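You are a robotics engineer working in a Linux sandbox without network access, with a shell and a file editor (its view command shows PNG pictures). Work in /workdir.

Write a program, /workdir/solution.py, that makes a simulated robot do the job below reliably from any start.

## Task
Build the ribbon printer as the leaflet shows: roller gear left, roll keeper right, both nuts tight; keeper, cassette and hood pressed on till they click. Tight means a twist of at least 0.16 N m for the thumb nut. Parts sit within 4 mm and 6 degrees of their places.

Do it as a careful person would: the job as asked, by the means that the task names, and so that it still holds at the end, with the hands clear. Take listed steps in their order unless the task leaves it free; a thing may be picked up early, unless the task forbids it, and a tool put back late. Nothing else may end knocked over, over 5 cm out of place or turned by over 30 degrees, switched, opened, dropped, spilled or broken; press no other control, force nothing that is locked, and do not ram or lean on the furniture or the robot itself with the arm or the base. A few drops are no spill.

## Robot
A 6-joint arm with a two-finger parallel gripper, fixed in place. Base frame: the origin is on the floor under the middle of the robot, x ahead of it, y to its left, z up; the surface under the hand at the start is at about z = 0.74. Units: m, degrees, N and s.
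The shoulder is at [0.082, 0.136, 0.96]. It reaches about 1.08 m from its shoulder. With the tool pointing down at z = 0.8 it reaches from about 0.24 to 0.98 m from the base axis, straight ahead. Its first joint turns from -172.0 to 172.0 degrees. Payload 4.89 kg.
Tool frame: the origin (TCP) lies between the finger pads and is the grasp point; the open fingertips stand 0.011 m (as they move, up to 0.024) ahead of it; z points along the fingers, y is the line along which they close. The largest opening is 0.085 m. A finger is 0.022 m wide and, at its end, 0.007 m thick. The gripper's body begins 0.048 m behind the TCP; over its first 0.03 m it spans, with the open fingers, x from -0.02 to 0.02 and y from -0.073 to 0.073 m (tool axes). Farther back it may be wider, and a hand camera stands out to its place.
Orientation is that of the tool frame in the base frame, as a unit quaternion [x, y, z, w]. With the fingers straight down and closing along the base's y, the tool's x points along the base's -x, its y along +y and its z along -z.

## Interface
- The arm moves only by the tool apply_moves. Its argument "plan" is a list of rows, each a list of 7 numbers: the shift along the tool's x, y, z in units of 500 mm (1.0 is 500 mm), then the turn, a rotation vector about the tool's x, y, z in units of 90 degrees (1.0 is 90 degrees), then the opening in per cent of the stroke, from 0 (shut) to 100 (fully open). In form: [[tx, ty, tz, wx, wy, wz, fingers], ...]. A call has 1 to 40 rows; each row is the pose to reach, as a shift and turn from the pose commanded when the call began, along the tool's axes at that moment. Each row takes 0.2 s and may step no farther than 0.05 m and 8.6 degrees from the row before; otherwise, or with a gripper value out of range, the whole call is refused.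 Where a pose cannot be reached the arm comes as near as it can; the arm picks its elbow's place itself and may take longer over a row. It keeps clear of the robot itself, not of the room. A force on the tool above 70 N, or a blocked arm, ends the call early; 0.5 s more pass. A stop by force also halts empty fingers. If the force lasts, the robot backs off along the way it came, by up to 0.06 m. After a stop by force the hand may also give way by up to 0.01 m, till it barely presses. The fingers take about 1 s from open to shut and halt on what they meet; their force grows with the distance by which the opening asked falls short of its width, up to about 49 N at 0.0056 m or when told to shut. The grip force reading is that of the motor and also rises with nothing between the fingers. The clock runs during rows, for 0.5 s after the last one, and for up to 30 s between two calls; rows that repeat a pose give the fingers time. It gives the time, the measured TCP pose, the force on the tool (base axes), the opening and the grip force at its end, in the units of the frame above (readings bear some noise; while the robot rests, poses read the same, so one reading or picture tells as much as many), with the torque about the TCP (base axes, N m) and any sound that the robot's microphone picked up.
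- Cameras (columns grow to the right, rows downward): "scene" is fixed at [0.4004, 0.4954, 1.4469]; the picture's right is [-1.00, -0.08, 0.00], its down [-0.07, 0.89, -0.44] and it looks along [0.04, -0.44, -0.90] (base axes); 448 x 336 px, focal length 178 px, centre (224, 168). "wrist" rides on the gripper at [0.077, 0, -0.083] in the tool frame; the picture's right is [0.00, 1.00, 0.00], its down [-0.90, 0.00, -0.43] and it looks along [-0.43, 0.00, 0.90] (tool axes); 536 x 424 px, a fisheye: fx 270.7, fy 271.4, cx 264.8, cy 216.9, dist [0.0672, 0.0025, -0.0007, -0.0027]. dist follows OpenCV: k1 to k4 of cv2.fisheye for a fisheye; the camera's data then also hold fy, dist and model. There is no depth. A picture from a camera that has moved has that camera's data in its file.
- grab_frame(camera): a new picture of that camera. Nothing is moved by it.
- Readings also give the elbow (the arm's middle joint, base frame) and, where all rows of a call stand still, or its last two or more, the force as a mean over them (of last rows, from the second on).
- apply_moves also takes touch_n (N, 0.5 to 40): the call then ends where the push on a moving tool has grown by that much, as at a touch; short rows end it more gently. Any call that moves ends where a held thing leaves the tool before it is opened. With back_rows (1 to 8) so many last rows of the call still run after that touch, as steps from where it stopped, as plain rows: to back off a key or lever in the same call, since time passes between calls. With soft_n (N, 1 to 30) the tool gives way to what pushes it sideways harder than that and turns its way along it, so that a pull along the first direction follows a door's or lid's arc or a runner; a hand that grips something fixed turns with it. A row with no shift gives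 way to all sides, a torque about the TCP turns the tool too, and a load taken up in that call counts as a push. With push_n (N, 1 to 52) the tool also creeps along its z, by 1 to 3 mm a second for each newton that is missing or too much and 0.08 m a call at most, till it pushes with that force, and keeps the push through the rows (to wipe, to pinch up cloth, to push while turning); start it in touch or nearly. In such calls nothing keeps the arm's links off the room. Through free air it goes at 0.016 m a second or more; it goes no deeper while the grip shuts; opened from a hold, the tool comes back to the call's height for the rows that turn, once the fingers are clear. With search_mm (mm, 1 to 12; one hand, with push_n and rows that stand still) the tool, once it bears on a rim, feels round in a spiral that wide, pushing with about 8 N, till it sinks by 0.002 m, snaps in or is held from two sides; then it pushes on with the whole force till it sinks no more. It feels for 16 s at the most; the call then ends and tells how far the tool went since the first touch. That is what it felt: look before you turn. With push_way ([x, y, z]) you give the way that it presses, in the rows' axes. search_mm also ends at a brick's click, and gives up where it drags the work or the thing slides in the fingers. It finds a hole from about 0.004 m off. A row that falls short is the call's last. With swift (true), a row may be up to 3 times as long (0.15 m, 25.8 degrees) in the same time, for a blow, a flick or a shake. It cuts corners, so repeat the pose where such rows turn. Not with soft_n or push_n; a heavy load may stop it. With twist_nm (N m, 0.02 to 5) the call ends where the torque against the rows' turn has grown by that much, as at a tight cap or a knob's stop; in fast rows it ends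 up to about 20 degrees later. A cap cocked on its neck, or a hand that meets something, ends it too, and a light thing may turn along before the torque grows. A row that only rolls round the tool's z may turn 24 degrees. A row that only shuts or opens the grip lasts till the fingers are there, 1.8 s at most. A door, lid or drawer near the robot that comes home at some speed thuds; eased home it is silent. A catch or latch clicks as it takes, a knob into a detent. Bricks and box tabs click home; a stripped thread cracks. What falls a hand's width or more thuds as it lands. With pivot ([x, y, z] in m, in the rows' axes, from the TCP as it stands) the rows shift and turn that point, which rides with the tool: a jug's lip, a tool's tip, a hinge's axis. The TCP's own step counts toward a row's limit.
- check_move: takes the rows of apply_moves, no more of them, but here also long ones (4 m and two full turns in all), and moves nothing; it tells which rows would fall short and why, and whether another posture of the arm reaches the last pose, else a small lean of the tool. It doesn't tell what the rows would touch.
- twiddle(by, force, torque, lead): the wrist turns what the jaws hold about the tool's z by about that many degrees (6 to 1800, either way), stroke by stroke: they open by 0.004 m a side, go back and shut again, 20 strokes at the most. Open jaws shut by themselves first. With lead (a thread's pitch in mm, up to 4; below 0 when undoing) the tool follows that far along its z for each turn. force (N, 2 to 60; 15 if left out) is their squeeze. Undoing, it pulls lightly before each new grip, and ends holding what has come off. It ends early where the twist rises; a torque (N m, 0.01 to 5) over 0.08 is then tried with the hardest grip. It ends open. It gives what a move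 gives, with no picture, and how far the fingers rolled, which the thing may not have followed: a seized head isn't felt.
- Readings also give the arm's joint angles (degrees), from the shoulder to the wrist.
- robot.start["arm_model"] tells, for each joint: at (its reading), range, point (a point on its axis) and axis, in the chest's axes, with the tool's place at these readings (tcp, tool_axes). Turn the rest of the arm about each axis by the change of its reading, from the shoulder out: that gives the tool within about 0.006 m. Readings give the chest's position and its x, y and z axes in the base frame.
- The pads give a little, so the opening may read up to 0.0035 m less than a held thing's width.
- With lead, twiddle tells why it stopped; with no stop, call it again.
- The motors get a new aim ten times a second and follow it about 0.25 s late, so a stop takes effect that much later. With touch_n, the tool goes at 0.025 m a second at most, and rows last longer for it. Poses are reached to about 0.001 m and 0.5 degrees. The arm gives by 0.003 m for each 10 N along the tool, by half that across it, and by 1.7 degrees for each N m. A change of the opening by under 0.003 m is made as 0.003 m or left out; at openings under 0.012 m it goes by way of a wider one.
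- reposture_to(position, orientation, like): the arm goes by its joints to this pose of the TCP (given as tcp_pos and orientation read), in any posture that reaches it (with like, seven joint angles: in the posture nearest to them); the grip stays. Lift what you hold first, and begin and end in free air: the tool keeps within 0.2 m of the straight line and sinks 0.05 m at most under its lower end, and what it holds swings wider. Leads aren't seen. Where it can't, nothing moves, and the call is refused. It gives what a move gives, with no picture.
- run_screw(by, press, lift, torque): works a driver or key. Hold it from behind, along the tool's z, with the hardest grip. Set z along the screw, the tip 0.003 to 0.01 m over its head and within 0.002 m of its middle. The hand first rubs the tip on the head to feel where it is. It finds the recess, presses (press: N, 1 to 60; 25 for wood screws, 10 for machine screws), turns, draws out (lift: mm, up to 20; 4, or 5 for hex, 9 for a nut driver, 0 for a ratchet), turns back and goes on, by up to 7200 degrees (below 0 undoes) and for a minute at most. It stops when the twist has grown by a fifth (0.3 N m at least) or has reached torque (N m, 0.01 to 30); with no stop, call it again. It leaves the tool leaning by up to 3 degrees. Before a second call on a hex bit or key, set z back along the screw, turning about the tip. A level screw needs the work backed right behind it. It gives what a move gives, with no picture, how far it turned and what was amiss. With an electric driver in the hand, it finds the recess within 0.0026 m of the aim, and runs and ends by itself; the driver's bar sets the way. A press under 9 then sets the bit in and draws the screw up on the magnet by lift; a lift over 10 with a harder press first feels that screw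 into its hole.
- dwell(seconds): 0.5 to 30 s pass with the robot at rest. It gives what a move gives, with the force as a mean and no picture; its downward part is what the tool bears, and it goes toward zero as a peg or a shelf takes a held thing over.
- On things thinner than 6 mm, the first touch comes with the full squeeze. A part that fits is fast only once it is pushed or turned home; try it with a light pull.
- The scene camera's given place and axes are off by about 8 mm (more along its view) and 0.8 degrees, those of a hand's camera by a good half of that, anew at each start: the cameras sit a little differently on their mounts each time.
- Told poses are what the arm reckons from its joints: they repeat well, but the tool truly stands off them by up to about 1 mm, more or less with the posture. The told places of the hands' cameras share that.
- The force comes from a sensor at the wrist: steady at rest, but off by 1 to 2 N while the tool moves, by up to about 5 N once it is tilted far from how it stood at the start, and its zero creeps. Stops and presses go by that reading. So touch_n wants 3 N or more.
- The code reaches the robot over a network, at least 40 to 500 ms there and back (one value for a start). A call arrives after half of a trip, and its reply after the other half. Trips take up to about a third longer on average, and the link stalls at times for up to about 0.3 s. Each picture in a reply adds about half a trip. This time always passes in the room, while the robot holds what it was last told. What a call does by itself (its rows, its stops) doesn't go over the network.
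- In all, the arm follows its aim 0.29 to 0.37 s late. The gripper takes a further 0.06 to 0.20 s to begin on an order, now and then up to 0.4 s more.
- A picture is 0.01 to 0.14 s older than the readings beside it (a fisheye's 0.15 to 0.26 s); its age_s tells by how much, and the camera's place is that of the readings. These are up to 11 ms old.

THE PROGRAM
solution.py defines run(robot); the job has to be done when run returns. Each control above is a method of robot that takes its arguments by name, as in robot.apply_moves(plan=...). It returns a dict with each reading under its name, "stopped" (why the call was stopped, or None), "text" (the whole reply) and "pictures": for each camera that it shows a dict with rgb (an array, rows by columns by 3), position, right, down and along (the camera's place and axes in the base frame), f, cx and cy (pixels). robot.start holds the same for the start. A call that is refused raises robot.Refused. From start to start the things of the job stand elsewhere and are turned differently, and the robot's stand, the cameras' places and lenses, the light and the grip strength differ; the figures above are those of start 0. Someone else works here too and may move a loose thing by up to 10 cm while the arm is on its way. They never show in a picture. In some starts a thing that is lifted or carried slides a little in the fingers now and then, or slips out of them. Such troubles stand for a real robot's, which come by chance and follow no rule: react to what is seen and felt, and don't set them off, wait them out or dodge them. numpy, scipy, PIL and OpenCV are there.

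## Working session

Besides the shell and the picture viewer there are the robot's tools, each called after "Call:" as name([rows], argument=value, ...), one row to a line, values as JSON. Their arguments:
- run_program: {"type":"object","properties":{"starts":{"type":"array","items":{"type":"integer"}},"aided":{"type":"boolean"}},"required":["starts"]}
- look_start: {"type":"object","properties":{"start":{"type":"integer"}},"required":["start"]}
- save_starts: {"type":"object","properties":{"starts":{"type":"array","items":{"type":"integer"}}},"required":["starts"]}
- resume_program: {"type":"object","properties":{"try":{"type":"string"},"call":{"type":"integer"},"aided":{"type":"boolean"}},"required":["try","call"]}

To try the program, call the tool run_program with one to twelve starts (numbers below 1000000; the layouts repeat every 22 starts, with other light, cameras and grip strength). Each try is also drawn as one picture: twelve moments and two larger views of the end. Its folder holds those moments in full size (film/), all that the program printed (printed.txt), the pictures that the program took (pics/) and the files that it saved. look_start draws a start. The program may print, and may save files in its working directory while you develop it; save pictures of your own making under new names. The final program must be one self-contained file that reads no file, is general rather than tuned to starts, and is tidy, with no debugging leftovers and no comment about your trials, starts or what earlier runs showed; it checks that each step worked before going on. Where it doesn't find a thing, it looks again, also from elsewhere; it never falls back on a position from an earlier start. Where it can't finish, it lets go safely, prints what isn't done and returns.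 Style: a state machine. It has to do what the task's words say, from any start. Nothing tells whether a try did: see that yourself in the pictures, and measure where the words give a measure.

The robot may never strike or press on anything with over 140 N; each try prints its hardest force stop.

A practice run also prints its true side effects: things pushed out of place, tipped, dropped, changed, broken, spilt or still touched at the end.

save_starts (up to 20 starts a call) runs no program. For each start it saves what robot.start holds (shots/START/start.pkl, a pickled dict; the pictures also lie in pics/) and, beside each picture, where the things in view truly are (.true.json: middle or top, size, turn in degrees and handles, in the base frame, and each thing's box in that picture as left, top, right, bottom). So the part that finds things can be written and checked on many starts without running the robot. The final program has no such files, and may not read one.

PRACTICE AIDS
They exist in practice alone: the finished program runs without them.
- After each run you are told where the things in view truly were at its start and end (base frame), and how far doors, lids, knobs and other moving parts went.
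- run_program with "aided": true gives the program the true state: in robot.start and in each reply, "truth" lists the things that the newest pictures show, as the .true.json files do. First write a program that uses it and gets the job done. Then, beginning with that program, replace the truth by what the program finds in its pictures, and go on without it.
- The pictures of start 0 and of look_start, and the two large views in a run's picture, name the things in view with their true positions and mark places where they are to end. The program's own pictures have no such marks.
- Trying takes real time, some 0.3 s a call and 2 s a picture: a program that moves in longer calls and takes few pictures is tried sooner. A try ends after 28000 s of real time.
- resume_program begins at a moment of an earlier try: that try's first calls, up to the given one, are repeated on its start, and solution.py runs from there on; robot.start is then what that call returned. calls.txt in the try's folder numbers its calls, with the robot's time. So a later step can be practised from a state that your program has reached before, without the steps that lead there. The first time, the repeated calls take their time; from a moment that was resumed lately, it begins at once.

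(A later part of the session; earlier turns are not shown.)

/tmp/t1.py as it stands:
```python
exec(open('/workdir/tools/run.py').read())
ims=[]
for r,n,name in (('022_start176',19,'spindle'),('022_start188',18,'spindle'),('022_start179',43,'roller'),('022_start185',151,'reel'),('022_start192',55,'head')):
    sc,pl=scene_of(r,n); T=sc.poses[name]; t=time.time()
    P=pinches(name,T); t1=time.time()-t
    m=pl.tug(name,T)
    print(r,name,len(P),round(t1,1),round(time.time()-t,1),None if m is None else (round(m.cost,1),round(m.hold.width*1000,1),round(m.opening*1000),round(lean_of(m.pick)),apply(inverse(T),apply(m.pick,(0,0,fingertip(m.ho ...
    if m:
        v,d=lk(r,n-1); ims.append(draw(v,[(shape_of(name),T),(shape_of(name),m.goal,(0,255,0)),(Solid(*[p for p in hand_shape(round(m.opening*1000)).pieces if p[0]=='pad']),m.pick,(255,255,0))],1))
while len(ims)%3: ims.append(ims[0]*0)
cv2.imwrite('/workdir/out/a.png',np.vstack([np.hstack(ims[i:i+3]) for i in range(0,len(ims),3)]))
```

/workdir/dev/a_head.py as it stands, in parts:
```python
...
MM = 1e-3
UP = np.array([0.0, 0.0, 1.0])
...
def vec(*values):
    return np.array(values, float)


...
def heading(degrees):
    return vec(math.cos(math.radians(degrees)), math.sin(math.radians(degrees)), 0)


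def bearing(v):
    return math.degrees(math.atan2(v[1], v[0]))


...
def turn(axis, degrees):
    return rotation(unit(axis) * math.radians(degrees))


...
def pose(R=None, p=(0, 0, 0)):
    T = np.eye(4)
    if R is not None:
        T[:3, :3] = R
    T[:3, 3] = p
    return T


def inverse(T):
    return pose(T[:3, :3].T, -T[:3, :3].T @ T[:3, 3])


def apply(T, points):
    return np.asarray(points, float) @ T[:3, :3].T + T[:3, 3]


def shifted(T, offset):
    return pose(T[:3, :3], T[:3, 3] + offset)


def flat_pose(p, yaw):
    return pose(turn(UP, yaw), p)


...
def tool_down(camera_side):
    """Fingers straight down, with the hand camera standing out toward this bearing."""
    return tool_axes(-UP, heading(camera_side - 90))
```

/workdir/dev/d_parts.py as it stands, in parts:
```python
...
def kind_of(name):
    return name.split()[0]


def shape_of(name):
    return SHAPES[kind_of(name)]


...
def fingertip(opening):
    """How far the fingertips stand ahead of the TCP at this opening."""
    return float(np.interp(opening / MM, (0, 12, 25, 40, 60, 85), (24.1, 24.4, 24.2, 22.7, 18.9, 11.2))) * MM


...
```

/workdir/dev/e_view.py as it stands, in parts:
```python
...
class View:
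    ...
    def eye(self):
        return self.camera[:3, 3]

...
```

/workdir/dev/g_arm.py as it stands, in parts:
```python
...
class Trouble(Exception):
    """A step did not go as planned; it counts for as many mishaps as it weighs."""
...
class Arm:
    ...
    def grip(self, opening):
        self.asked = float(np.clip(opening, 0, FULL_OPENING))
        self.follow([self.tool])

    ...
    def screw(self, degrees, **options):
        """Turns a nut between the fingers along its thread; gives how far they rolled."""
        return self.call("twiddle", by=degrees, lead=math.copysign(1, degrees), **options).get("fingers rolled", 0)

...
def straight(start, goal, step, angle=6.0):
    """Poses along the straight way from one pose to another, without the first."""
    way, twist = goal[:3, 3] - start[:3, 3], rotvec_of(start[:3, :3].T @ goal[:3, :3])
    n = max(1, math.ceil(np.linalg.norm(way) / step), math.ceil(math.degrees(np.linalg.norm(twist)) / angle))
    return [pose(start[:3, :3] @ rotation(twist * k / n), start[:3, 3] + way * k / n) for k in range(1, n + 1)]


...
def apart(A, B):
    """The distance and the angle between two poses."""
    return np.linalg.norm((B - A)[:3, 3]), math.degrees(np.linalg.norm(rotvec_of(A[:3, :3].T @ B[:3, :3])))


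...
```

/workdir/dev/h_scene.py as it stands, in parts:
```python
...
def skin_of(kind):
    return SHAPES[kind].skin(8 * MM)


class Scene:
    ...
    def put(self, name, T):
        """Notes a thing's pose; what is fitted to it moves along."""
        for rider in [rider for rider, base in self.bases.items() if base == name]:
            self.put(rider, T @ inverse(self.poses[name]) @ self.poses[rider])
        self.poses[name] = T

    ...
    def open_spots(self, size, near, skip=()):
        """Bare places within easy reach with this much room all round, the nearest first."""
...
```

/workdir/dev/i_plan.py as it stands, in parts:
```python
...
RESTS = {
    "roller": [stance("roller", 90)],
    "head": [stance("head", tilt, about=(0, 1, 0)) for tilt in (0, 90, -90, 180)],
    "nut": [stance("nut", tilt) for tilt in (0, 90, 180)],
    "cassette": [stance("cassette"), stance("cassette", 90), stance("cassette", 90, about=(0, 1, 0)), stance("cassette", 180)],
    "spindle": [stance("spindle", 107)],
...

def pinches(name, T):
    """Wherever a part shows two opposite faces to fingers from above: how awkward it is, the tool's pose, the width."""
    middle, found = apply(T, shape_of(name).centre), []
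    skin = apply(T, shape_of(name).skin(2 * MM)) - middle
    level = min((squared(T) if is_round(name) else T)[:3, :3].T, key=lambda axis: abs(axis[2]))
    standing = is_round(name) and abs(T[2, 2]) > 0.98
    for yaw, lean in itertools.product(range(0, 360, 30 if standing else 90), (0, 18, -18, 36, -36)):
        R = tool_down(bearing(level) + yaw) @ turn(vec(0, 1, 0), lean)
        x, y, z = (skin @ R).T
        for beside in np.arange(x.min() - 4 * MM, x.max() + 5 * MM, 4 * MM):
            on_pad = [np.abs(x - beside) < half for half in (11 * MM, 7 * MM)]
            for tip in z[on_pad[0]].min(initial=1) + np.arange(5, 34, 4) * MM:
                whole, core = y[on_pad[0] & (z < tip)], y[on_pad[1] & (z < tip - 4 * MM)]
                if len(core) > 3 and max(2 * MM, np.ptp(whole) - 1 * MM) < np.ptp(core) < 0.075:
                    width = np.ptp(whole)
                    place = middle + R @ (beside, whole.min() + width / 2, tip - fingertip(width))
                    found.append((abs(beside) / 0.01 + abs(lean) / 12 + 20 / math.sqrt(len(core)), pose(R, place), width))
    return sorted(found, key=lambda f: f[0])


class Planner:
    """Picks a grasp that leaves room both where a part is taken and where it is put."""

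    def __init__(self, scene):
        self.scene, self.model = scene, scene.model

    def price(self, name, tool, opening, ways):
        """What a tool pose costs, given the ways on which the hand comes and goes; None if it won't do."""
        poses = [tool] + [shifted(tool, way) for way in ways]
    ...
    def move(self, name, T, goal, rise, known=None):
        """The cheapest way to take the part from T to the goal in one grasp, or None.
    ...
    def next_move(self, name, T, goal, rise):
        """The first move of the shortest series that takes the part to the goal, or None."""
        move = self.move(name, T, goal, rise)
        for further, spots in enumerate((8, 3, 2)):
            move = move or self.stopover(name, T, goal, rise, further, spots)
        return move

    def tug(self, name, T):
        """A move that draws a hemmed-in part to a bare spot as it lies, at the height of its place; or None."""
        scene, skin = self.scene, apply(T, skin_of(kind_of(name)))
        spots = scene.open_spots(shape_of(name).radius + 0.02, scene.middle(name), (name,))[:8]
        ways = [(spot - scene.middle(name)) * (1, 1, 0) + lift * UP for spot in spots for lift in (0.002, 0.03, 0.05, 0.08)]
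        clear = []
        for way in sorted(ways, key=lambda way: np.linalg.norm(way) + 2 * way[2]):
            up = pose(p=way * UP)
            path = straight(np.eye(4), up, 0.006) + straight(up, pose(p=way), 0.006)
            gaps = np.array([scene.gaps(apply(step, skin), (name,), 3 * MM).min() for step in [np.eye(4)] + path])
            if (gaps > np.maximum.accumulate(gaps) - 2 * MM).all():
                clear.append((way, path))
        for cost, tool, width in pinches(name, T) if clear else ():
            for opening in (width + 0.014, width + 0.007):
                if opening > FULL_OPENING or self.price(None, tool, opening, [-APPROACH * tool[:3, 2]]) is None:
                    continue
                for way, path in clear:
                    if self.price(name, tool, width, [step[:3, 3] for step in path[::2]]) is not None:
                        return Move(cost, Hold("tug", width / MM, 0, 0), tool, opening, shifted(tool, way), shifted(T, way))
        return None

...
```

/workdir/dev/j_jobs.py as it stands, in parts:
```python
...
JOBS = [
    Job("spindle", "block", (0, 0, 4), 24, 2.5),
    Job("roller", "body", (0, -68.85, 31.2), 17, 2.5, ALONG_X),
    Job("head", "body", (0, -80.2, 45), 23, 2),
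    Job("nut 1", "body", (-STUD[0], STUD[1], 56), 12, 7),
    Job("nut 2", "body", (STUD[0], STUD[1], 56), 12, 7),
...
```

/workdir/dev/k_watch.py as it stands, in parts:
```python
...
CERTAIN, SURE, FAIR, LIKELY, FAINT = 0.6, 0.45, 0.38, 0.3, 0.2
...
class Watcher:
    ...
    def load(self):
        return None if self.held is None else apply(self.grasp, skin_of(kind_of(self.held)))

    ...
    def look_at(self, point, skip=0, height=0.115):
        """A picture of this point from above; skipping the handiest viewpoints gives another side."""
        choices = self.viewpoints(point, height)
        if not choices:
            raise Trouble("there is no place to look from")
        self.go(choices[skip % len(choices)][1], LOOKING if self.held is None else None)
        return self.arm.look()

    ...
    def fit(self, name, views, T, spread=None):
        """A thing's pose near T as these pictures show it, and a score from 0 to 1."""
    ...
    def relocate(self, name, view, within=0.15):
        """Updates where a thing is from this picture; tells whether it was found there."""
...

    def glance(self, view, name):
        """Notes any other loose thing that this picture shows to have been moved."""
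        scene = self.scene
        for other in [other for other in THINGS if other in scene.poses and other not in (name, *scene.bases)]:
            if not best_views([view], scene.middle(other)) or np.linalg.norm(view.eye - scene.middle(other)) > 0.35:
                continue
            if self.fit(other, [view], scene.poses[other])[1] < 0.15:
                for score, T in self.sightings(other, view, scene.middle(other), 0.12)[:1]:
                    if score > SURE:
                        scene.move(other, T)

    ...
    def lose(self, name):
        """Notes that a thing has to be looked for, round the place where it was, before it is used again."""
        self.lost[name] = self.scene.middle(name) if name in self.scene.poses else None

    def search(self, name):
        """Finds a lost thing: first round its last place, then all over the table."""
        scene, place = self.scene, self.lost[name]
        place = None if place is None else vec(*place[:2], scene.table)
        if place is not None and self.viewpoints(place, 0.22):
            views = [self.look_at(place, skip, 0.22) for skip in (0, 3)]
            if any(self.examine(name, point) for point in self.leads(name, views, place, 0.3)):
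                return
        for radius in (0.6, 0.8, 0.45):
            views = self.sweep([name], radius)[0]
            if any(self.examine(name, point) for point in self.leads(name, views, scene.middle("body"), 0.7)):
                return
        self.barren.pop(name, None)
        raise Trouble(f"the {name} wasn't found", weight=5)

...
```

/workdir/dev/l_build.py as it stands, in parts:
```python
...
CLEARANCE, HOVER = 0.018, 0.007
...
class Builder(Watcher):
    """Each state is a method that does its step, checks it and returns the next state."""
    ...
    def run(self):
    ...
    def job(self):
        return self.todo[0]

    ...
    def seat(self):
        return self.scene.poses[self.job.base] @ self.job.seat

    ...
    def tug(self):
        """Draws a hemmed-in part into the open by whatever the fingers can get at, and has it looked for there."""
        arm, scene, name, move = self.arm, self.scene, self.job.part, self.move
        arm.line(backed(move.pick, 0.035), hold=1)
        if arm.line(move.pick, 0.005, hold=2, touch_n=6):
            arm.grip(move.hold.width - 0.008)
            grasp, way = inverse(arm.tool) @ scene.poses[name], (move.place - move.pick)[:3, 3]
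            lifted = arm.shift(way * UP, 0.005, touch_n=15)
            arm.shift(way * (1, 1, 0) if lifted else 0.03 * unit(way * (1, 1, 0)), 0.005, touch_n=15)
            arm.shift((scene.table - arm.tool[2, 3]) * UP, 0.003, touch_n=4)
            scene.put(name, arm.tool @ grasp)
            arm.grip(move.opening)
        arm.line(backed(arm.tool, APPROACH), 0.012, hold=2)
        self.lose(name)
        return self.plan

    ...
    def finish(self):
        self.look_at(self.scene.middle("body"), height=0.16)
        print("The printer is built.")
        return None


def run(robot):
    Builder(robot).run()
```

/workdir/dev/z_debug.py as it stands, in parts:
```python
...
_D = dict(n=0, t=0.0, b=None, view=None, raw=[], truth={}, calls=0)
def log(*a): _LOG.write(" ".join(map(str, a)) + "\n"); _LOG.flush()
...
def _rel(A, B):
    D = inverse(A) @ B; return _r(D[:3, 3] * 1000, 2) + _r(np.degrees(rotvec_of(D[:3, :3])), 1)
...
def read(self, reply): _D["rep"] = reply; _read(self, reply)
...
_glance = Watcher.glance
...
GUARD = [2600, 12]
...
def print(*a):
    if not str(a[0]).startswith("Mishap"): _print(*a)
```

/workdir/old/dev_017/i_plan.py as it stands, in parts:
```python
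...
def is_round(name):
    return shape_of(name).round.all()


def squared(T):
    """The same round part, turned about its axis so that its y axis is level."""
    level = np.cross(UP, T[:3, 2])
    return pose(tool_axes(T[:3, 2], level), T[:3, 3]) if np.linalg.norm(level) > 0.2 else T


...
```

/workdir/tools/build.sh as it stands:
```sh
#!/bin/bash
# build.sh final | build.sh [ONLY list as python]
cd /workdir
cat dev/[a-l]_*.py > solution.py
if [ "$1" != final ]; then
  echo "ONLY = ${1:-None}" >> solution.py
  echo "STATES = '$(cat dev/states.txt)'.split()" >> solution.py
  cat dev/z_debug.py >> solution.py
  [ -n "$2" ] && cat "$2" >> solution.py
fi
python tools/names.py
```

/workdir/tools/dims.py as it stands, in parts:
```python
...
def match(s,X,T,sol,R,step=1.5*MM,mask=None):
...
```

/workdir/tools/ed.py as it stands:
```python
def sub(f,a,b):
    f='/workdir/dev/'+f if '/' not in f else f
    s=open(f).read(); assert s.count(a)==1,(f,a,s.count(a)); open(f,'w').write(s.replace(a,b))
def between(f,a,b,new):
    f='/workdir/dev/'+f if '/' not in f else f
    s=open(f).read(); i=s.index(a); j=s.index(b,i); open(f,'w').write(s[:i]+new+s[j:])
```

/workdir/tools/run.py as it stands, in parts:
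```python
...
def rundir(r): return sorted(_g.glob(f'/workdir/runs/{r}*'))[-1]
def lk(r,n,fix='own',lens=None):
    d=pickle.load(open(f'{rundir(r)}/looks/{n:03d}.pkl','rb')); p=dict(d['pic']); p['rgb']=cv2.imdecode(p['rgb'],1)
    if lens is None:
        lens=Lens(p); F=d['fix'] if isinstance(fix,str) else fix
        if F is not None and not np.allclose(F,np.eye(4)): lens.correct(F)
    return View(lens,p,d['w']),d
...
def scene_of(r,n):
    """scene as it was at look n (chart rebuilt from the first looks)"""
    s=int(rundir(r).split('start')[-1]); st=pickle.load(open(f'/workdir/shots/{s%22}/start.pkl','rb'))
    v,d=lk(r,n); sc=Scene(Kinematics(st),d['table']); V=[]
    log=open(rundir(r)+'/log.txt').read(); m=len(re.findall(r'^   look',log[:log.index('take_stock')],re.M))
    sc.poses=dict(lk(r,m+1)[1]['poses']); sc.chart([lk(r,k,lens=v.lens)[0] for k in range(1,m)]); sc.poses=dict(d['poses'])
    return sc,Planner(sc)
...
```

```bash
cd /workdir; cat > /tmp/e.py <<'EOF'
exec(open('/workdir/tools/ed.py').read())
between('i_plan.py','def pinches(','class Planner','''def pinches(name, T, table):
    """Wherever a part shows two opposite faces to fingers from above: how awkward it is, the tool's pose, the width."""
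    middle, found = apply(T, shape_of(name).centre), []
    skin = apply(T, shape_of(name).skin(1.5 * MM)) - middle
    level = min((squared(T) if is_round(name) else T)[:3, :3].T, key=lambda axis: abs(axis[2]))
    standing = is_round(name) and abs(T[2, 2]) > 0.98
    for yaw, lean in itertools.product(range(0, 360, 30 if standing else 90), (0, 14, -14, 28, -28, 42, -42)):
        R = tool_down(bearing(level) + yaw) @ turn(vec(0, 1, 0), lean)
        x, y, z = (skin @ R).T
        for beside in np.linspace(x.min() - 7 * MM, x.max() + 7 * MM, 25):
            on_pad = [np.abs(x - beside) < half for half in (12 * MM, 8 * MM)]
            for tip in z[on_pad[0]].min(initial=1) + np.array([4.5, 7, 10, 13, 17, 22, 31]) * MM:
                whole, core = y[on_pad[0] & (z < tip + 1 * MM)], y[on_pad[1] & (z < tip - 3 * MM)]
                if len(core) > 3 and max(2 * MM, np.ptp(whole) - 1 * MM) < np.ptp(core) < 0.075:
                    width = np.ptp(whole)
                    tool = pose(R, middle + R @ (beside, whole.min() + width / 2, tip - fingertip(width)))
                    if apply(tool, (0, 0, fingertip(width)))[2] > table + 1.5 * MM:
                        found.append((abs(beside) / 0.01 + abs(lean) / 12 + 25 / math.sqrt(len(core)), tool, width))
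    return sorted(found, key=lambda f: f[0])


''')
between('i_plan.py','''        scene, skin = self.scene, apply(T, skin_of''','''            for opening in (width + 0.014''','''        scene, skin = self.scene, apply(T, shape_of(name).skin(4 * MM))
        spots = scene.open_spots(shape_of(name).radius + 0.02, scene.middle(name), (name,))[:8]
        lifts = (0.002, 0.03, 0.05, 0.08)[int(skin[:, 2].min() > scene.table + 3 * MM):]
        ways = [(spot - scene.middle(name)) * (1, 1, 0) + lift * UP for spot in spots for lift in lifts]
        clear = []
        for way in sorted(ways, key=lambda way: np.linalg.norm(way) + 2 * way[2]):
            up = pose(p=way * UP)
            path = straight(np.eye(4), up, 0.006) + straight(up, pose(p=way), 0.006)
            gaps = np.array([scene.gaps(apply(step, skin), (name,), 5 * MM).min() for step in [np.eye(4)] + path])
            if (gaps > np.maximum.accumulate(gaps) - 1.5 * MM).all():
                clear.append((way, path))
        for cost, tool, width in pinches(name, T, scene.table) if clear else ():
''')
sub('k_watch.py','''    def glance(self, view, name):
        """Notes any other loose thing that this picture shows to have been moved."""''','''    def glance(self, view, name, doubt=0.15):
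        """Looks afresh for any other loose thing that scores under the doubt at its place in this picture."""''')
sub('k_watch.py','''scene.poses[other])[1] < 0.15:''','''scene.poses[other])[1] < doubt:''')
sub('k_watch.py','''for skip in (0, 3)]
''','''for skip in (0, 3)]
            self.glance(views[0], name, 1.0)
''')
sub('z_debug.py','''def glance(self, view, name):
    P = dict(self.scene.poses); _D["quiet"] = True; _glance(self, view, name); _D["quiet"] = False
    for k in P:
        if apart(P[k], self.scene.poses[k])[0] > 0.001:''','''def glance(self, view, name, *a):
    P = dict(self.scene.poses); _D["quiet"] = True; _glance(self, view, name, *a); _D["quiet"] = False
    for k in P:
        if apart(P[k], self.scene.poses[k])[0] > 0.0025:''')
EOF
python /tmp/e.py; sed -i "s/P=pinches(name,T)/P=pinches(name,T,sc.table)/; s/('022_start192',55,'head'))/('022_start192',55,'head'),('023_start176',42,'roller'),('023_start179',41,'roller'),('023_start188',40,'roller'),('023_start188',18,'spindle'))/" /tmp/t1.py; python /tmp/t1.py | sed 's/np.float64//g'
```

```text
022_start176 spindle 736 0.3 2.6 ((2.1), (58.0), 72, 0, array([-0.016,  0.468, 36.641]), array([-111.431,  -58.036,   30.   ]))
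022_start188 spindle 732 0.3 3.8 ((2.3), (24.0), 31, 0, array([ 0.027, -0.714, 62.359]), array([  96.743, -466.666,   50.   ]))
022_start179 roller 1104 0.2 1.7 ((2.1), (17.8), 25, 0, array([-0.   , -1.1  , -4.917]), array([-114.616,   60.823,   30.   ]))
022_start185 reel 2418 0.8 6.4 ((0.7), (67.0), 81, 0, array([ 0.  ,  6.99, 57.5 ]), array([-159.863,  121.412,   50.   ]))
022_start192 head 2100 0.2 1.1 ((1.6), (11.1), 18, 0, array([-5.242, -4.108,  5.531]), array([ -8.898, -62.749,   2.   ]))
023_start176 roller 1104 0.1 1.4 ((1.8), (72.8), 80, 0, array([-0. ,  5.5, -2.9]), array([-172.854, -145.528,   30.   ]))
023_start179 roller 1104 0.2 1.3 ((2.3), (72.8), 80, 0, array([-4.25,  5.5 , -2.9 ]), array([-121.6  ,   69.946,   30.   ]))
023_start188 roller 1242 0.2 1.5 ((3.0), (17.8), 32, 0, array([  5.986, -17.13 ,  24.688]), array([-110.551,   53.749,   30.   ]))
023_start188 spindle 2510 0.2 2.2 ((1.9), (3.7), 18, 0, array([-1.074, 16.038, 25.196]), array([ -56.736, -313.967,   80.   ]))
```

```bash
cd /workdir; cat > /tmp/e.py <<'EOF'
exec(open('/workdir/tools/ed.py').read())
between('i_plan.py','''                if len(core) > 3 and max''','''    return sorted(found, key=lambda f: f[0])''','''                low, width = whole.min(), np.ptp(whole)
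                borne = min((core < low + 0.8 * MM).sum(), (core > low + width - 0.8 * MM).sum())
                tool = pose(R, middle + R @ (beside, low + width / 2, tip - fingertip(width)))
                if borne > 3 and 2 * MM < width < 0.075 and apply(tool, (0, 0, fingertip(width)))[2] > table + 1.5 * MM:
                    found.append((abs(beside) / 0.015 + abs(lean) / 12 + 20 / math.sqrt(borne), tool, width))
''')
sub('l_build.py','''            arm.grip(move.hold.width - 0.008)
            grasp, way''','''            arm.grip(0)
            grasp, way''')
EOF
python /tmp/e.py;  python /tmp/t1.py | sed 's/np.float64//g'
```

```text
022_start176 spindle 652 0.3 1.9 ((3.8), (24.0), 38, 14, array([ 0.326, -9.346, 47.601]), array([-111.431,  -58.036,   30.   ]))
022_start188 spindle 654 0.2 2.6 ((3.5), (24.0), 31, 0, array([ 0.215, -5.699, 68.969]), array([  96.743, -466.666,   50.   ]))
022_start179 roller 784 0.2 1.9 ((6.4), (17.8), 25, 0, array([-0.   , -1.1  , -4.917]), array([-114.616,   60.823,   30.   ]))
022_start185 reel 2110 0.4 4.5 ((1.9), (56.0), 70, 0, array([ 0.  , 11.99, 52.  ]), array([-159.863,  121.412,   50.   ]))
022_start192 head 1812 0.2 1.1 ((2.0), (11.1), 18, 0, array([-5.242, -4.108,  5.531]), array([ -8.898, -62.749,   2.   ]))
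023_start176 roller 784 0.3 6.5 None
023_start179 roller 784 0.2 3.3 ((8.6), (72.8), 80, 0, array([-15.583,  -7.809,  -2.9  ]), array([-121.6  ,   69.946,   30.   ]))
023_start188 roller 1038 0.2 1.1 ((3.7), (17.8), 32, 0, array([ 3.111, -8.904, 22.436]), array([-110.551,   53.749,   30.   ]))
023_start188 spindle 2274 0.4 3.0 ((2.3), (3.7), 18, 0, array([-1.074, 16.038, 25.196]), array([ -56.736, -313.967,   80.   ]))
```

```bash
cd /workdir; sed -i 's/(z < tip - 3 \* MM)\]/(z < tip - 2 * MM)]/' dev/i_plan.py;  python /tmp/t1.py | sed 's/np.float64//g'
cat > tools/drops.py <<'EOF'
# random rests against things: how often is there a move, a tug, or nothing?
exec(open('/workdir/tools/run.py').read())
rng=np.random.default_rng(int(sys.argv[1])); runs=[d.split('/')[-1] for d in sorted(_g.glob('/workdir/runs/020_*'))]
res=collections.Counter()
for it in range(int(sys.argv[2])):
    r=runs[rng.integers(len(runs))]; job=JOBS[rng.integers(len(JOBS))]; name=job.part
    ns=[n for n in range(8,len(_g.glob(rundir(r)+'/looks/*.pkl'))) if pickle.load(open(f'{rundir(r)}/looks/{n:03d}.pkl','rb'))['held']==name]
    if not ns: continue
    try: sc,pl=scene_of(r,ns[0])
    except Exception as e: continue
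    v,d=lk(r,ns[0]); a=(v.tool@d['grasp'])[:3,3]; seat=sc.poses[job.base]@job.seat; b=seat[:3,3]
    sk=skin_of(kind_of(name)); R=RESTS[kind_of(name)]; R=[x for x in R if not (name=='keeper' and 0.1<x[2,2]<0.9)]
    for k in range(200):
        p=a+(b-a)*rng.uniform(0,0.8)+rng.normal(0,0.03,3); p[2]=sc.table
        T=flat_pose(p,rng.uniform(0,360))@R[rng.integers(len(R))]
        if sc.gaps(apply(T,sk)).min()>0 and np.abs(apply(inverse(sc.poses['body']),p)[:2]-0).__truediv__(vec(.06,.105)).max()>1: break
    w=heading(rng.uniform(0,360))
    for k in range(60):
        if sc.gaps(apply(shifted(T,w*0.002),sk)).min()<0: break
        T=shifted(T,w*0.002)
    else: continue
    if np.linalg.norm((T[:3,3]-sc.model.base)[:2])>0.93: continue
    sc.put(name,T); t=time.time()
    m=pl.next_move(name,T,seat,job.entry+CLEARANCE); kind='move' if m else 'tug' if pl.tug(name,T) else 'NONE'
    res[kind]+=1
    near=min((n for n in sc.poses if n!=name),key=lambda n: sc.gaps(apply(T,sk),tuple(k for k in sc.poses if k!=n)).min())
    if kind!='move': print(r,name,'up',T[2,:3].round(1),near,kind,round(time.time()-t),flush=True)
    if kind=='NONE': pickle.dump((r,ns[0],name,T),open(f'/tmp/none_{sys.argv[1]}_{it}.pkl','wb'))
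print(res)
EOF
(timeout 540 python tools/drops.py 1 130 > /tmp/d1.txt 2>&1 & timeout 540 python tools/drops.py 2 130 > /tmp/d2.txt 2>&1; wait); cat /tmp/d1.txt /tmp/d2.txt
```

```text
022_start176 spindle 684 0.3 2.3 ((3.8), (24.0), 38, 14, array([ 0.326, -9.346, 47.601]), array([-111.431,  -58.036,   30.   ]))
022_start188 spindle 690 0.2 2.5 ((3.4), (24.0), 31, 0, array([ 0.215, -5.699, 68.969]), array([  96.743, -466.666,   50.   ]))
022_start179 roller 960 0.2 1.3 ((4.6), (17.8), 25, 0, array([-0.   , -1.1  , -4.917]), array([-114.616,   60.823,   30.   ]))
022_start185 reel 2280 0.4 3.7 ((1.8), (56.0), 70, 0, array([ 0.  , 11.99, 52.  ]), array([-159.863,  121.412,   50.   ]))
022_start192 head 1958 0.2 1.0 ((2.0), (11.1), 18, 0, array([-5.242, -4.108,  5.531]), array([ -8.898, -62.749,   2.   ]))
023_start176 roller 960 0.2 2.7 ((7.6), (72.8), 80, 0, array([-0. ,  5.5, -2.9]), array([-172.854, -145.528,   30.   ]))
023_start179 roller 960 0.2 2.9 ((7.9), (72.8), 80, 14, array([-2.703,  4.988, -2.9  ]), array([-121.6  ,   69.946,   30.   ]))
023_start188 roller 1152 0.2 1.1 ((3.7), (17.8), 32, 0, array([ 3.111, -8.904, 22.436]), array([-110.551,   53.749,   30.   ]))
023_start188 spindle 2446 0.2 2.1 ((2.2), (3.7), 18, 0, array([-1.074, 16.038, 25.196]), array([ -56.736, -313.967,   80.   ]))
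020_start160 nut 1 up [0. 1. 0.] body tug 18
020_start156 roller up [0. 1. 0.] body tug 9
020_start160 roller up [0. 1. 0.] body tug 6
020_start174 nut 1 up [0. 1. 0.] body tug 26
020_start175 roller up [0. 1. 0.] rest tug 5
020_start175 head up [0. 0. 1.] hood tug 6
020_start161 spindle up [ 0.   1.  -0.3] body tug 10
020_start173 roller up [0. 1. 0.] body tug 6
020_start175 reel up [0. 1. 0.] block tug 8
020_start173 reel up [0. 1. 0.] block tug 10
020_start161 roller up [0. 1. 0.] block tug 7
020_start160 reel up [0. 1. 0.] leaflet tug 8
020_start160 reel up [0. 1. 0.] body tug 9
020_start170 reel up [0. 1. 0.] block tug 7
020_start174 head up [-0.  0. -1.] body tug 6
020_start156 nut 2 up [0. 1. 0.] hood tug 16
020_start165 roller up [0. 1. 0.] rest tug 6
020_start155 reel up [0. 1. 0.] leaflet tug 7
Counter({'move': 40, 'tug': 18})
020_start175 reel up [0. 1. 0.] block tug 9
020_start160 nut 2 up [ 0.  0. -1.] body tug 68
020_start156 spindle up [ 0.   1.  -0.3] body tug 10
020_start174 head up [-0.  0. -1.] nut 1 tug 5
020_start165 roller up [0. 1. 0.] rest tug 6
020_start161 cassette up [-1.  0.  0.] hood tug 10
020_start170 cassette up [ 0.  0. -1.] hood tug 9
020_start160 reel up [0. 1. 0.] block tug 9
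020_start174 roller up [0. 1. 0.] block tug 7
020_start165 roll up [0. 1. 0.] leaflet tug 15
Counter({'move': 48, 'tug': 10})
```

```bash
cd /workdir; cat > /tmp/g.py <<'EOF'
import glob,re
n=0
for d in sorted(glob.glob('/workdir/runs/0[12]*')):
    try: L=open(d+'/log.txt').read().split('\n')
    except: continue
    if int(d.split('/')[-1][:3]) in (18,19,22,23): continue
    n+=1; st=''
    for i,l in enumerate(L):
        if l and not l.startswith(' '): st=l
        if 'NOTE glance' in l or "isn't where" in l or 'left the tool' in l: print(d.split('/')[-1],st,'|',l.strip()[:110] if 'NOTE' in l else 'LEFT')
        m=re.match(r'\s+fit (.*) (\d\.\d+) ',l)
        if m and st.split(' ')[0] in('reach',) and float(m[2])<0.2: print(d.split('/')[-1],st,'| low',m[1],m[2])
print(n)
EOF
python /tmp/g.py | cut -c1-150 | tail -70
```

```text
020_start165 reach roll | low roll 0.82 [-0.36 0.54 0.00][0.0 0.0
020_start165 reach keeper | low keeper 0.93 [-0.33 1.06 0.00][0.0 0.0
020_start165 reach reel | low reel 0.40 [-0.12 -0.89 0.00][-0.0 0.0
020_start165 reach hood | low hood 0.83 [-1.85 -1.86 0.00][0.0 0.0
020_start170 reach spindle | low spindle 0.60 [-0.47 -1.97 -0.10][0.1 0.0
020_start170 reach roller | low roller 0.67 [0.68 -0.00 0.90][-0.0 0.0
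020_start170 reach head | low head 0.64 [0.42 0.85 0.00][0.0 0.0
020_start170 reach nut 1 | low nut 1 0.71 [0.03 0.06 0.00][0.0 0.0
020_start170 reach nut 2 | low nut 2 0.74 [0.60 0.48 0.00][0.0 0.0
020_start170 carry nut 2 | LEFT
020_start170 carry nut 2 | NOTE !! 49 the arm was stopped on its way (stopped in row 9: the held thing left the tool; the commanded pose 
020_start170 reach nut 2 | low nut 2 0.72 [0.23 0.17 0.00][0.0 0.0
020_start170 reach nut 2 | low nut 2 0.74 [0.22 0.02 0.00][0.0 0.0
020_start170 reach cassette | low cassette 0.82 [-0.94 0.94 0.00][0.0 0.0
020_start170 reach roll | low roll 0.75 [0.17 0.73 0.00][0.0 0.0
020_start170 reach keeper | low keeper 0.92 [0.31 1.06 0.00][0.0 0.0
020_start170 reach hood | low hood 0.59 [2.60 1.26 0.00][0.0 0.0
020_start170 carry hood | LEFT
020_start170 carry hood | NOTE !! 95 the arm was stopped on its way (stopped in row 9: the held thing left the tool; the commanded pose 
020_start171 reach spindle | low spindle 0.90 [0.32 0.16
020_start171 reach head | low head 0.73 [0.09 -0.17 0.00][0.0 0.0
020_start171 reach nut 1 | low nut 1 0.77 [-0.03 0.32 0.00][0.0 0.0
020_start171 reach nut 2 | low nut 2 0.79 [1.05 0.42 0.00][0.0 0.0
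020_start173 reach spindle | low spindle 0.90 [0.56 -0.62 0.00][0.0 0.0
020_start173 reach head | low head 0.61 [-0.17 -0.20 0.00][0.0 0.0
020_start173 reach nut 1 | low nut 1 0.73 [0.36 -0.11 0.00][0.0 0.0
020_start173 reach nut 2 | low nut 2 0.72 [0.48 -0.64 0.00][0.0 0.0
020_start173 take nut 2 | LEFT
020_start173 reach nut 2 | low nut 2 0.75 [-0.12 -0.22 0.00][0.0 0.0
020_start173 reach cassette | low cassette 0.86 [0.58 -0.15 0.00][0.0 0.0
020_start173 reach roll | low roll 0.76 [-0.36 -0.71 0.00][0.0 0.0
020_start173 reach keeper | low keeper 0.93 [0.03 -0.19 0.00][0.0 0.0
020_start173 reach hood | low hood 0.77 [0.44 1.39 0.00][0.0 0.0
020_start174 reach spindle | low spindle 0.77 [0.74 0.41 0.00][0.0 0.0
020_start174 reach roller | low roller 0.64 [0.71 -0.00 0.95][-0.0 0.1
020_start174 reach head | low head 0.00 [0.00 0.00 0.00][0.0 0.0
020_start174 reach head | low head 0.39 [-0.93 0.28 0.00][0.0 0.0
020_start174 reach head | low head 0.57 [-0.23 -0.31 0.00][0.0 0.0
020_start174 reach nut 1 | low nut 1 0.72 [-0.10 0.19 0.00][0.0 0.0
020_start174 reach nut 2 | low nut 2 0.71 [-0.87 -0.05 0.00][0.0 0.0
020_start174 reach cassette | low cassette 0.71 [0.22 0.01 0.00][0.0 0.0
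020_start174 reach roll | low roll 0.76 [0.91 0.92 0.00][0.0 0.0
020_start174 reach keeper | low keeper 0.91 [0.63 1.22 0.00][0.0 0.0
020_start174 reach hood | low hood 0.84 [1.27 -2.01 0.00][0.0 0.0
020_start175 reach head | low head 0.62 [0.32 0.30 0.00][0.0 0.0
020_start175 take head | LEFT
020_start175 reach head | low head 0.59 [0.35 -0.23 0.00][0.0 0.0
020_start175 reach nut 1 | low nut 1 0.75 [0.31 1.70 0.00][0.0 0.0
020_start175 reach nut 2 | low nut 2 0.76 [1.08 0.65 0.00][0.0 0.0
020_start175 reach cassette | low cassette 0.00 [0.00 0.00 0.00][0.0 0.0
020_start175 reach cassette | low cassette 0.78 [0.07 0.39 0.00][0.0 0.0
020_start175 reach roll | low roll 0.76 [-0.35 0.39 0.00][0.0 0.0
020_start175 reach keeper | low keeper 0.92 [0.92 0.40 0.00][0.0 0.0
020_start175 reach hood | low hood 0.83 [1.67 0.37 0.00][0.0 0.0
021_start178 reach head | low head 0.65 [-1.50 -1.01 0.00][0.0 0.0
021_start178 take head | LEFT
021_start178 reach head | low head 0.88 [0.26 0.36 0.00][0.0 0.0
021_start178 reach head | low head 0.68 [-0.57 -0.04 0.00][-0.0 0.0
021_start184 reach head | low head 0.47 [1.09 -1.21 0.00][0.0 0.0
021_start184 reach head | low head 0.67 [0.47 -0.07 -0.00][-0.0 0.0
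021_start200 reach head | low head 0.65 [1.77 2.85 0.00][0.0 0.0
021_start200 take head | LEFT
021_start200 reach head | low head 0.44 [2.47 -1.27 0.00][0.0 0.0
021_start200 reach head | NOTE !! 17 the head isn't where it was
021_start200 reach head | low head 0.43 [2.03 -1.27 0.00][0.0 0.0
021_start222 reach head | low head 0.61 [-0.69 2.24 0.00][0.0 0.0
021_start222 take head | LEFT
021_start222 reach head | low head 0.41 [-0.41 -0.15 0.00][0.0 0.0
021_start222 reach head | low head 0.58 [1.78 0.15
40
```

```bash
cd /workdir; sed -i 's/fit (.\*) (\\d\\.\\d+) /fit (.*?) (\\d\\.\\d\\d) \\[/; s/ or .left the tool. in l//' /tmp/g.py; python /tmp/g.py | cut -c1-130 | tail -40
```

```text
012_start9 recover spindle the block isn't where it was | LEFT
015_start1 recover keeper the spindle isn't where it was | LEFT
015_start10 recover keeper the spindle isn't where it was | LEFT
015_start6 reach cassette | low cassette 0.01
015_start6 recover keeper the spindle isn't where it was | LEFT
016_start18 reach keeper | low keeper 0.00
016_start2 reach head | low head 0.08
017_start117 reach hood | low hood 0.16
017_start118 reach head | NOTE glance nut 1 24 [-1.62 -3.35 0.00][0.0 0.0 -1.6]
017_start122 reach head | low head 0.01
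017_start126 reach reel | NOTE !! 67 the reel isn't where it was
020_start155 reach keeper | low keeper 0.00
020_start156 reach head | low head 0.02
020_start165 reach nut 2 | low nut 2 0.00
020_start173 reach roller | low roller 0.05
020_start174 reach head | low head 0.00
020_start175 reach cassette | low cassette 0.00
021_start200 reach head | NOTE !! 17 the head isn't where it was
40
```

```bash
cd /workdir; cat > /tmp/e.py <<'EOF'
exec(open('/workdir/tools/ed.py').read())
between('l_build.py','''    def finish(self):''','''def run(robot)''','''    def finish(self):
        """Takes the hand clear and looks over the parts that show from above."""
        scene, view = self.scene, self.look_at(self.scene.middle("body"), height=0.16)
        self.relocate("body", view, 0)
        print("The printer is built.")
        for name in ("head", "nut 1", "nut 2", "cassette", "hood"):
            if self.fit(name, [view], scene.poses[name])[1] < FAINT:
                print(f"The last picture doesn't show the {name} well.")
        return None


''')
EOF
python /tmp/e.py
cat > dev/t_odd.py <<'EOF'

# ======== practice only: rare paths
GUARD[:] = [3600, 14]
_done = set(); _R = {}
def _mode(self):
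    if "m" not in _R:
        _R["rng"] = np.random.default_rng(int(self.arm.lens.focal[0] * 1000))
        _R["m"] = MODE(self); log("     NOTE mode", _R["m"])
    return _R["m"]
_carry, _tighten, _insert = Builder.carry, Builder.tighten, Builder.insert
def carry(self):
    name = self.job.part
    if _mode(self) == "moved" and self.final and name not in _done and name in ("spindle", "roller", "nut 1", "cassette", "roll", "reel", "hood"):
        _done.add(name); root = "block" if name in ("spindle", "roll") else "body"; sc = self.scene; T = sc.poses[root]
        riders = [root] + [n for n in sc.bases if sc.bases[n] == root or sc.bases.get(sc.bases[n]) == root]
        for _ in range(300):
            G = shifted(T, heading(_R["rng"].uniform(0, 360)) * _R["rng"].uniform(0.04, 0.09)) @ pose(turn(UP, _R["rng"].uniform(-12, 12)))
            if sc.gaps(apply(G, skin_of(root)), tuple(riders)).min() > 0.02 and np.linalg.norm((G[:3, 3] - self.arm.tool[:3, 3])[:2]) > 0.15:
                sc.put(root, G); log("     NOTE shifted", root, _rel(T, G)); break
    return _carry(self)
def insert(self):
    name = self.job.part
    if _mode(self) == "aside" and name not in _done:
        _done.add(name); self.jams = 2
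        if name == "hood": self.mishaps = 20
        raise Trouble("DROP jam")
    return _insert(self)
def tighten(self):
    name = self.job.part
    if _mode(self) == "aside" and name + "t" not in _done:
        _done.add(name + "t")
        if name == "nut 2": self.arm.screw(720, force=15)
        self.lose(name); raise Trouble("DROP nut")
    return _tighten(self)
Builder.carry, Builder.tighten, Builder.insert = carry, tighten, insert
MODE = lambda b: "moved" if b.scene.poses["body"][1, 3] > 0.1 else "aside"
EOF
tools/build.sh None dev/t_odd.py; python - <<'EOF'
import json,glob
for s in range(22):
    t=json.load(open(sorted(glob.glob(f'/workdir/shots/{s}/pics/*scene*.true.json'))[0]))
    t=t if isinstance(t,list) else t.get('things',t)
    b=[x for x in t if x['name']=='printer body']
    print(s,b[0]['centre'][:2] if b else None,end='; ')
EOF
```

```text
0 [0.805, 0.257]; 1 [0.487, 0.654]; 2 [0.508, 0.478]; 3 [0.629, -0.074]; 4 [0.534, 0.627]; 5 [0.824, -0.012]; 6 [0.573, 0.629]; 7 [0.529, 0.648]; 8 [0.647, 0.383]; 9 [0.771, -0.306]; 10 [0.655, 0.451]; 11 [0.386, 0.7]; 12 [0.601, 0.588]; 13 [0.646, 0.561]; 14 [0.319, -0.683]; 15 [0.557, 0.508]; 16 [0.546, 0.592]; 17 [0.571, 0.568]; 18 [0.65, 0.254]; 19 [0.647, -0.148]; 20 [0.519, 0.6]; 21 [0.578, 0.564]; 
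```

Call:
run_program(starts=[230,238,225,239], aided=true)

```text
start 230: the program ran to its end; ended at 331 s after 91 calls; force stops 0; side effects: lp roller is still touched; picture: runs/024_start230/film.png
truly, at the start (base frame, m): printer body middle [0.655, 0.451, 0.774], turned -12.0 degrees; roll spindle middle [0.525, 0.378, 0.792], turned 178.0 degrees; blank label roll middle [0.341, 0.52, 0.764], turned 150.0 degrees; platen roller middle [0.437, 0.286, 0.759], turned -1.0 degrees; print head middle [0.599, 0.273, 0.745], turned 20.0 degrees; roll keeper middle [0.378, 0.355, 0.747], turned -88.0 degrees; ribbon cassette middle [0.883, 0.198, 0.756], turned 40.0 degrees; roll hood middle [0.896, 0.43, 0.764], turned -2.0 degrees; thumb nut middle [0.776, 0.364, 0.747], turned -134.0 degrees; thumb nut middle [0.817, 0.183, 0.747], turned 40.0 degrees; roller rest middle [0.437, 0.287, 0.751], turned -1.0 degrees; spindle block middle [0.47, 0.51, 0.754], turned 0.0 degrees
truly, at the end (base frame, m): printer body middle [0.655, 0.451, 0.774], turned -12.0 degrees; roll spindle middle [0.471, 0.514, 0.796], turned -114.0 degrees; blank label roll middle [0.341, 0.52, 0.764], turned 150.0 degrees; platen roller middle [0.655, 0.451, 0.872], turned -53.0 degrees; print head middle [0.599, 0.273, 0.745], turned 20.0 degrees; roll keeper middle [0.378, 0.355, 0.747], turned -88.0 degrees; ribbon cassette middle [0.883, 0.198, 0.756], turned 40.0 degrees; roll hood middle [0.896, 0.43, 0.764], turned -2.0 degrees; thumb nut middle [0.817, 0.183, 0.747], turned 40.0 degrees; spindle block middle [0.471, 0.514, 0.754], turned -2.0 degrees; leaflet middle [0.632, 0.711, 0.873], turned 0.0 degrees; roller rest middle [0.437, 0.287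, 0.751], turned -1.0 degrees; rubber band carton middle [0.96, 0.632, 0.753], turned -3.0 degrees; staple carton middle [0.91, 0.7, 0.755], turned -6.0 degrees; ribbon carton middle [0.915, 0.78, 0.785], turned 3.0 degrees; index tab carton middle [1.0, 0.698, 0.76], turned 4.0 degrees
CRASH et"] = False
                                              ~~~~~~~~^^^^^^^^^^^^^^^^^^^
  File "solution.py", line 1573, in examine
    self.barren[name] += [point] * (score < FAINT)
                         ~~~~~~~~^~~~~~~~~~~~~~~~~
TypeError: can't multiply sequence by non-int of type 'numpy.bool'

start 238: the program ran to its end; ended at 699 s after 150 calls; force stops 0; side effects: lp ribbon is still touched; picture: runs/024_start238/film.png
truly, at the start (base frame, m): printer body middle [0.65, 0.254, 0.774], turned -157.0 degrees; roll spindle middle [0.447, 0.489, 0.796], turned 9.0 degrees; blank label roll middle [0.338, 0.606, 0.764], turned 157.0 degrees; platen roller middle [0.452, 0.3, 0.759], turned 20.0 degrees; print head middle [0.579, 0.464, 0.745], turned 135.0 degrees; roll keeper middle [0.31, 0.426, 0.747], turned -92.0 degrees; ribbon cassette middle [0.927, 0.427, 0.756], turned 36.0 degrees; roll hood middle [0.8, 0.488, 0.764], turned -155.0 degrees; thumb nut middle [0.836, 0.144, 0.747], turned -176.0 degrees; roller rest middle [0.452, 0.3, 0.751], turned 20.0 degrees
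truly, at the end (base frame, m): printer body middle [0.65, 0.254, 0.774], turned -157.0 degrees; roll spindle middle [0.447, 0.489, 0.796], turned 9.0 degrees; blank label roll middle [0.338, 0.606, 0.764], turned 157.0 degrees; platen roller middle [0.623, 0.317, 0.771], turned -157.0 degrees; print head middle [0.619, 0.328, 0.79], turned -157.0 degrees; roll keeper middle [0.31, 0.426, 0.747], turned -92.0 degrees; ribbon cassette middle [0.65, 0.255, 0.871], turned -156.0 degrees; roll hood middle [0.8, 0.488, 0.764], turned -155.0 degrees; thumb nut middle [0.572, 0.317, 0.803], turned 60.0 degrees; thumb nut middle [0.659, 0.354, 0.803], turned -164.0 degrees; roller rest middle [0.452, 0.3, 0.751], turned 20.0 degrees; spindle block middle [0.447, 0.489, 0.754], turned 9.0 degrees
CRASH et"] = False
                                              ~~~~~~~~^^^^^^^^^^^^^^^^^^^
  File "solution.py", line 1573, in examine
    self.barren[name] += [point] * (score < FAINT)
                         ~~~~~~~~^~~~~~~~~~~~~~~~~
TypeError: can't multiply sequence by non-int of type 'numpy.bool'

start 225: the program ran to its end; ended at 1411 s after 501 calls; force stops 0; side effects: none; picture: runs/024_start225/film.png
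truly, at the start (base frame, m): printer body middle [0.824, -0.012, 0.774], turned -37.0 degrees; roll spindle middle [0.813, 0.246, 0.776], turned 79.0 degrees; blank label roll middle [0.731, 0.28, 0.764], turned -34.0 degrees; platen roller middle [0.632, 0.067, 0.759], turned -38.0 degrees; print head middle [0.588, -0.007, 0.745], turned 162.0 degrees; roll keeper middle [0.587, 0.217, 0.747], turned -140.0 degrees; ribbon cassette middle [1.066, -0.227, 0.756], turned -91.0 degrees; roll hood middle [0.961, -0.104, 0.764], turned -48.0 degrees; thumb nut middle [0.877, -0.257, 0.747], turned -63.0 degrees; thumb nut middle [0.663, -0.314, 0.747], turned 120.0 degrees
truly, at the end (base frame, m): printer body middle [0.824, -0.012, 0.774], turned -37.0 degrees; blank label roll middle [0.852, 0.027, 0.783], turned -127.0 degrees; print head middle [0.776, -0.077, 0.79], turned -37.0 degrees; ribbon cassette middle [0.808, -0.033, 0.764], turned -37.0 degrees; roll hood middle [0.631, 0.031, 0.768], turned -30.0 degrees; thumb nut middle [0.733, -0.054, 0.803], turned 107.0 degrees; roller rest middle [0.629, 0.074, 0.751], turned -38.0 degrees; spindle block middle [0.769, 0.143, 0.754], turned -39.0 degrees; leaflet middle [1.033, 0.199, 0.873], turned -45.0 degrees
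Not done: hood on body

start 239: the program ran to its end; ended at 217 s after 40 calls; force stops 0; side effects: none; picture: runs/024_start239/film.png
truly, at the start (base frame, m): printer body middle [0.647, -0.148, 0.774], turned -101.0 degrees; roll spindle middle [0.445, -0.074, 0.792], turned 71.0 degrees; blank label roll middle [0.855, 0.142, 0.764], turned -94.0 degrees; platen roller middle [0.645, 0.044, 0.759], turned -112.0 degrees; print head middle [0.472, -0.452, 0.745], turned 92.0 degrees; roll keeper middle [0.624, 0.201, 0.747], turned 48.0 degrees; ribbon cassette middle [0.773, -0.467, 0.756], turned -92.0 degrees; roll hood middle [0.691, -0.319, 0.764], turned -19.0 degrees; thumb nut middle [0.462, -0.252, 0.747], turned 139.0 degrees; thumb nut middle [0.564, -0.4, 0.747], turned -109.0 degrees; roller rest middle [0.646, 0.043, 0.751], turned -112.0 degrees; spindle block middle [0.76, 0.03, 0.754], turned -90.0 degrees
truly, at the end (base frame, m): printer body middle [0.647, -0.148, 0.774], turned -101.0 degrees; roll spindle middle [0.445, -0.074, 0.792], turned 71.0 degrees; print head middle [0.472, -0.452, 0.745], turned 92.0 degrees; roll keeper middle [0.624, 0.201, 0.747], turned 48.0 degrees; ribbon cassette middle [0.773, -0.467, 0.756], turned -92.0 degrees; roll hood middle [0.691, -0.319, 0.764], turned -19.0 degrees; thumb nut middle [0.462, -0.252, 0.747], turned 139.0 degrees; thumb nut middle [0.564, -0.4, 0.747], turned -109.0 degrees; post nut middle [0.56, -0.75, 0.748], turned -90.0 degrees; binder back middle [0.66, -0.796, 0.784], turned -90.0 degrees; receipt wad middle [0.572, -0.59, 0.746], turned -92.0 degrees; receipt wad middle [0.657, -0.59, 0.746], turned -91.0 degrees; clamp bar middle [0.745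, -0.79, 0.744], turned -90.0 degrees; receipt wad middle [0.742, -0.59, 0.746], turned -88.0 degrees; binder cover middle [0.825, -0.79, 0.753], turned -90.0 degrees; cover rest middle [0.825, -0.79, 0.746], turned -90.0 degrees
CRASH et"] = False
                                              ~~~~~~~~^^^^^^^^^^^^^^^^^^^
  File "solution.py", line 1573, in examine
    self.barren[name] += [point] * (score < FAINT)
                         ~~~~~~~~^~~~~~~~~~~~~~~~~
TypeError: can't multiply sequence by non-int of type 'numpy.bool'
```

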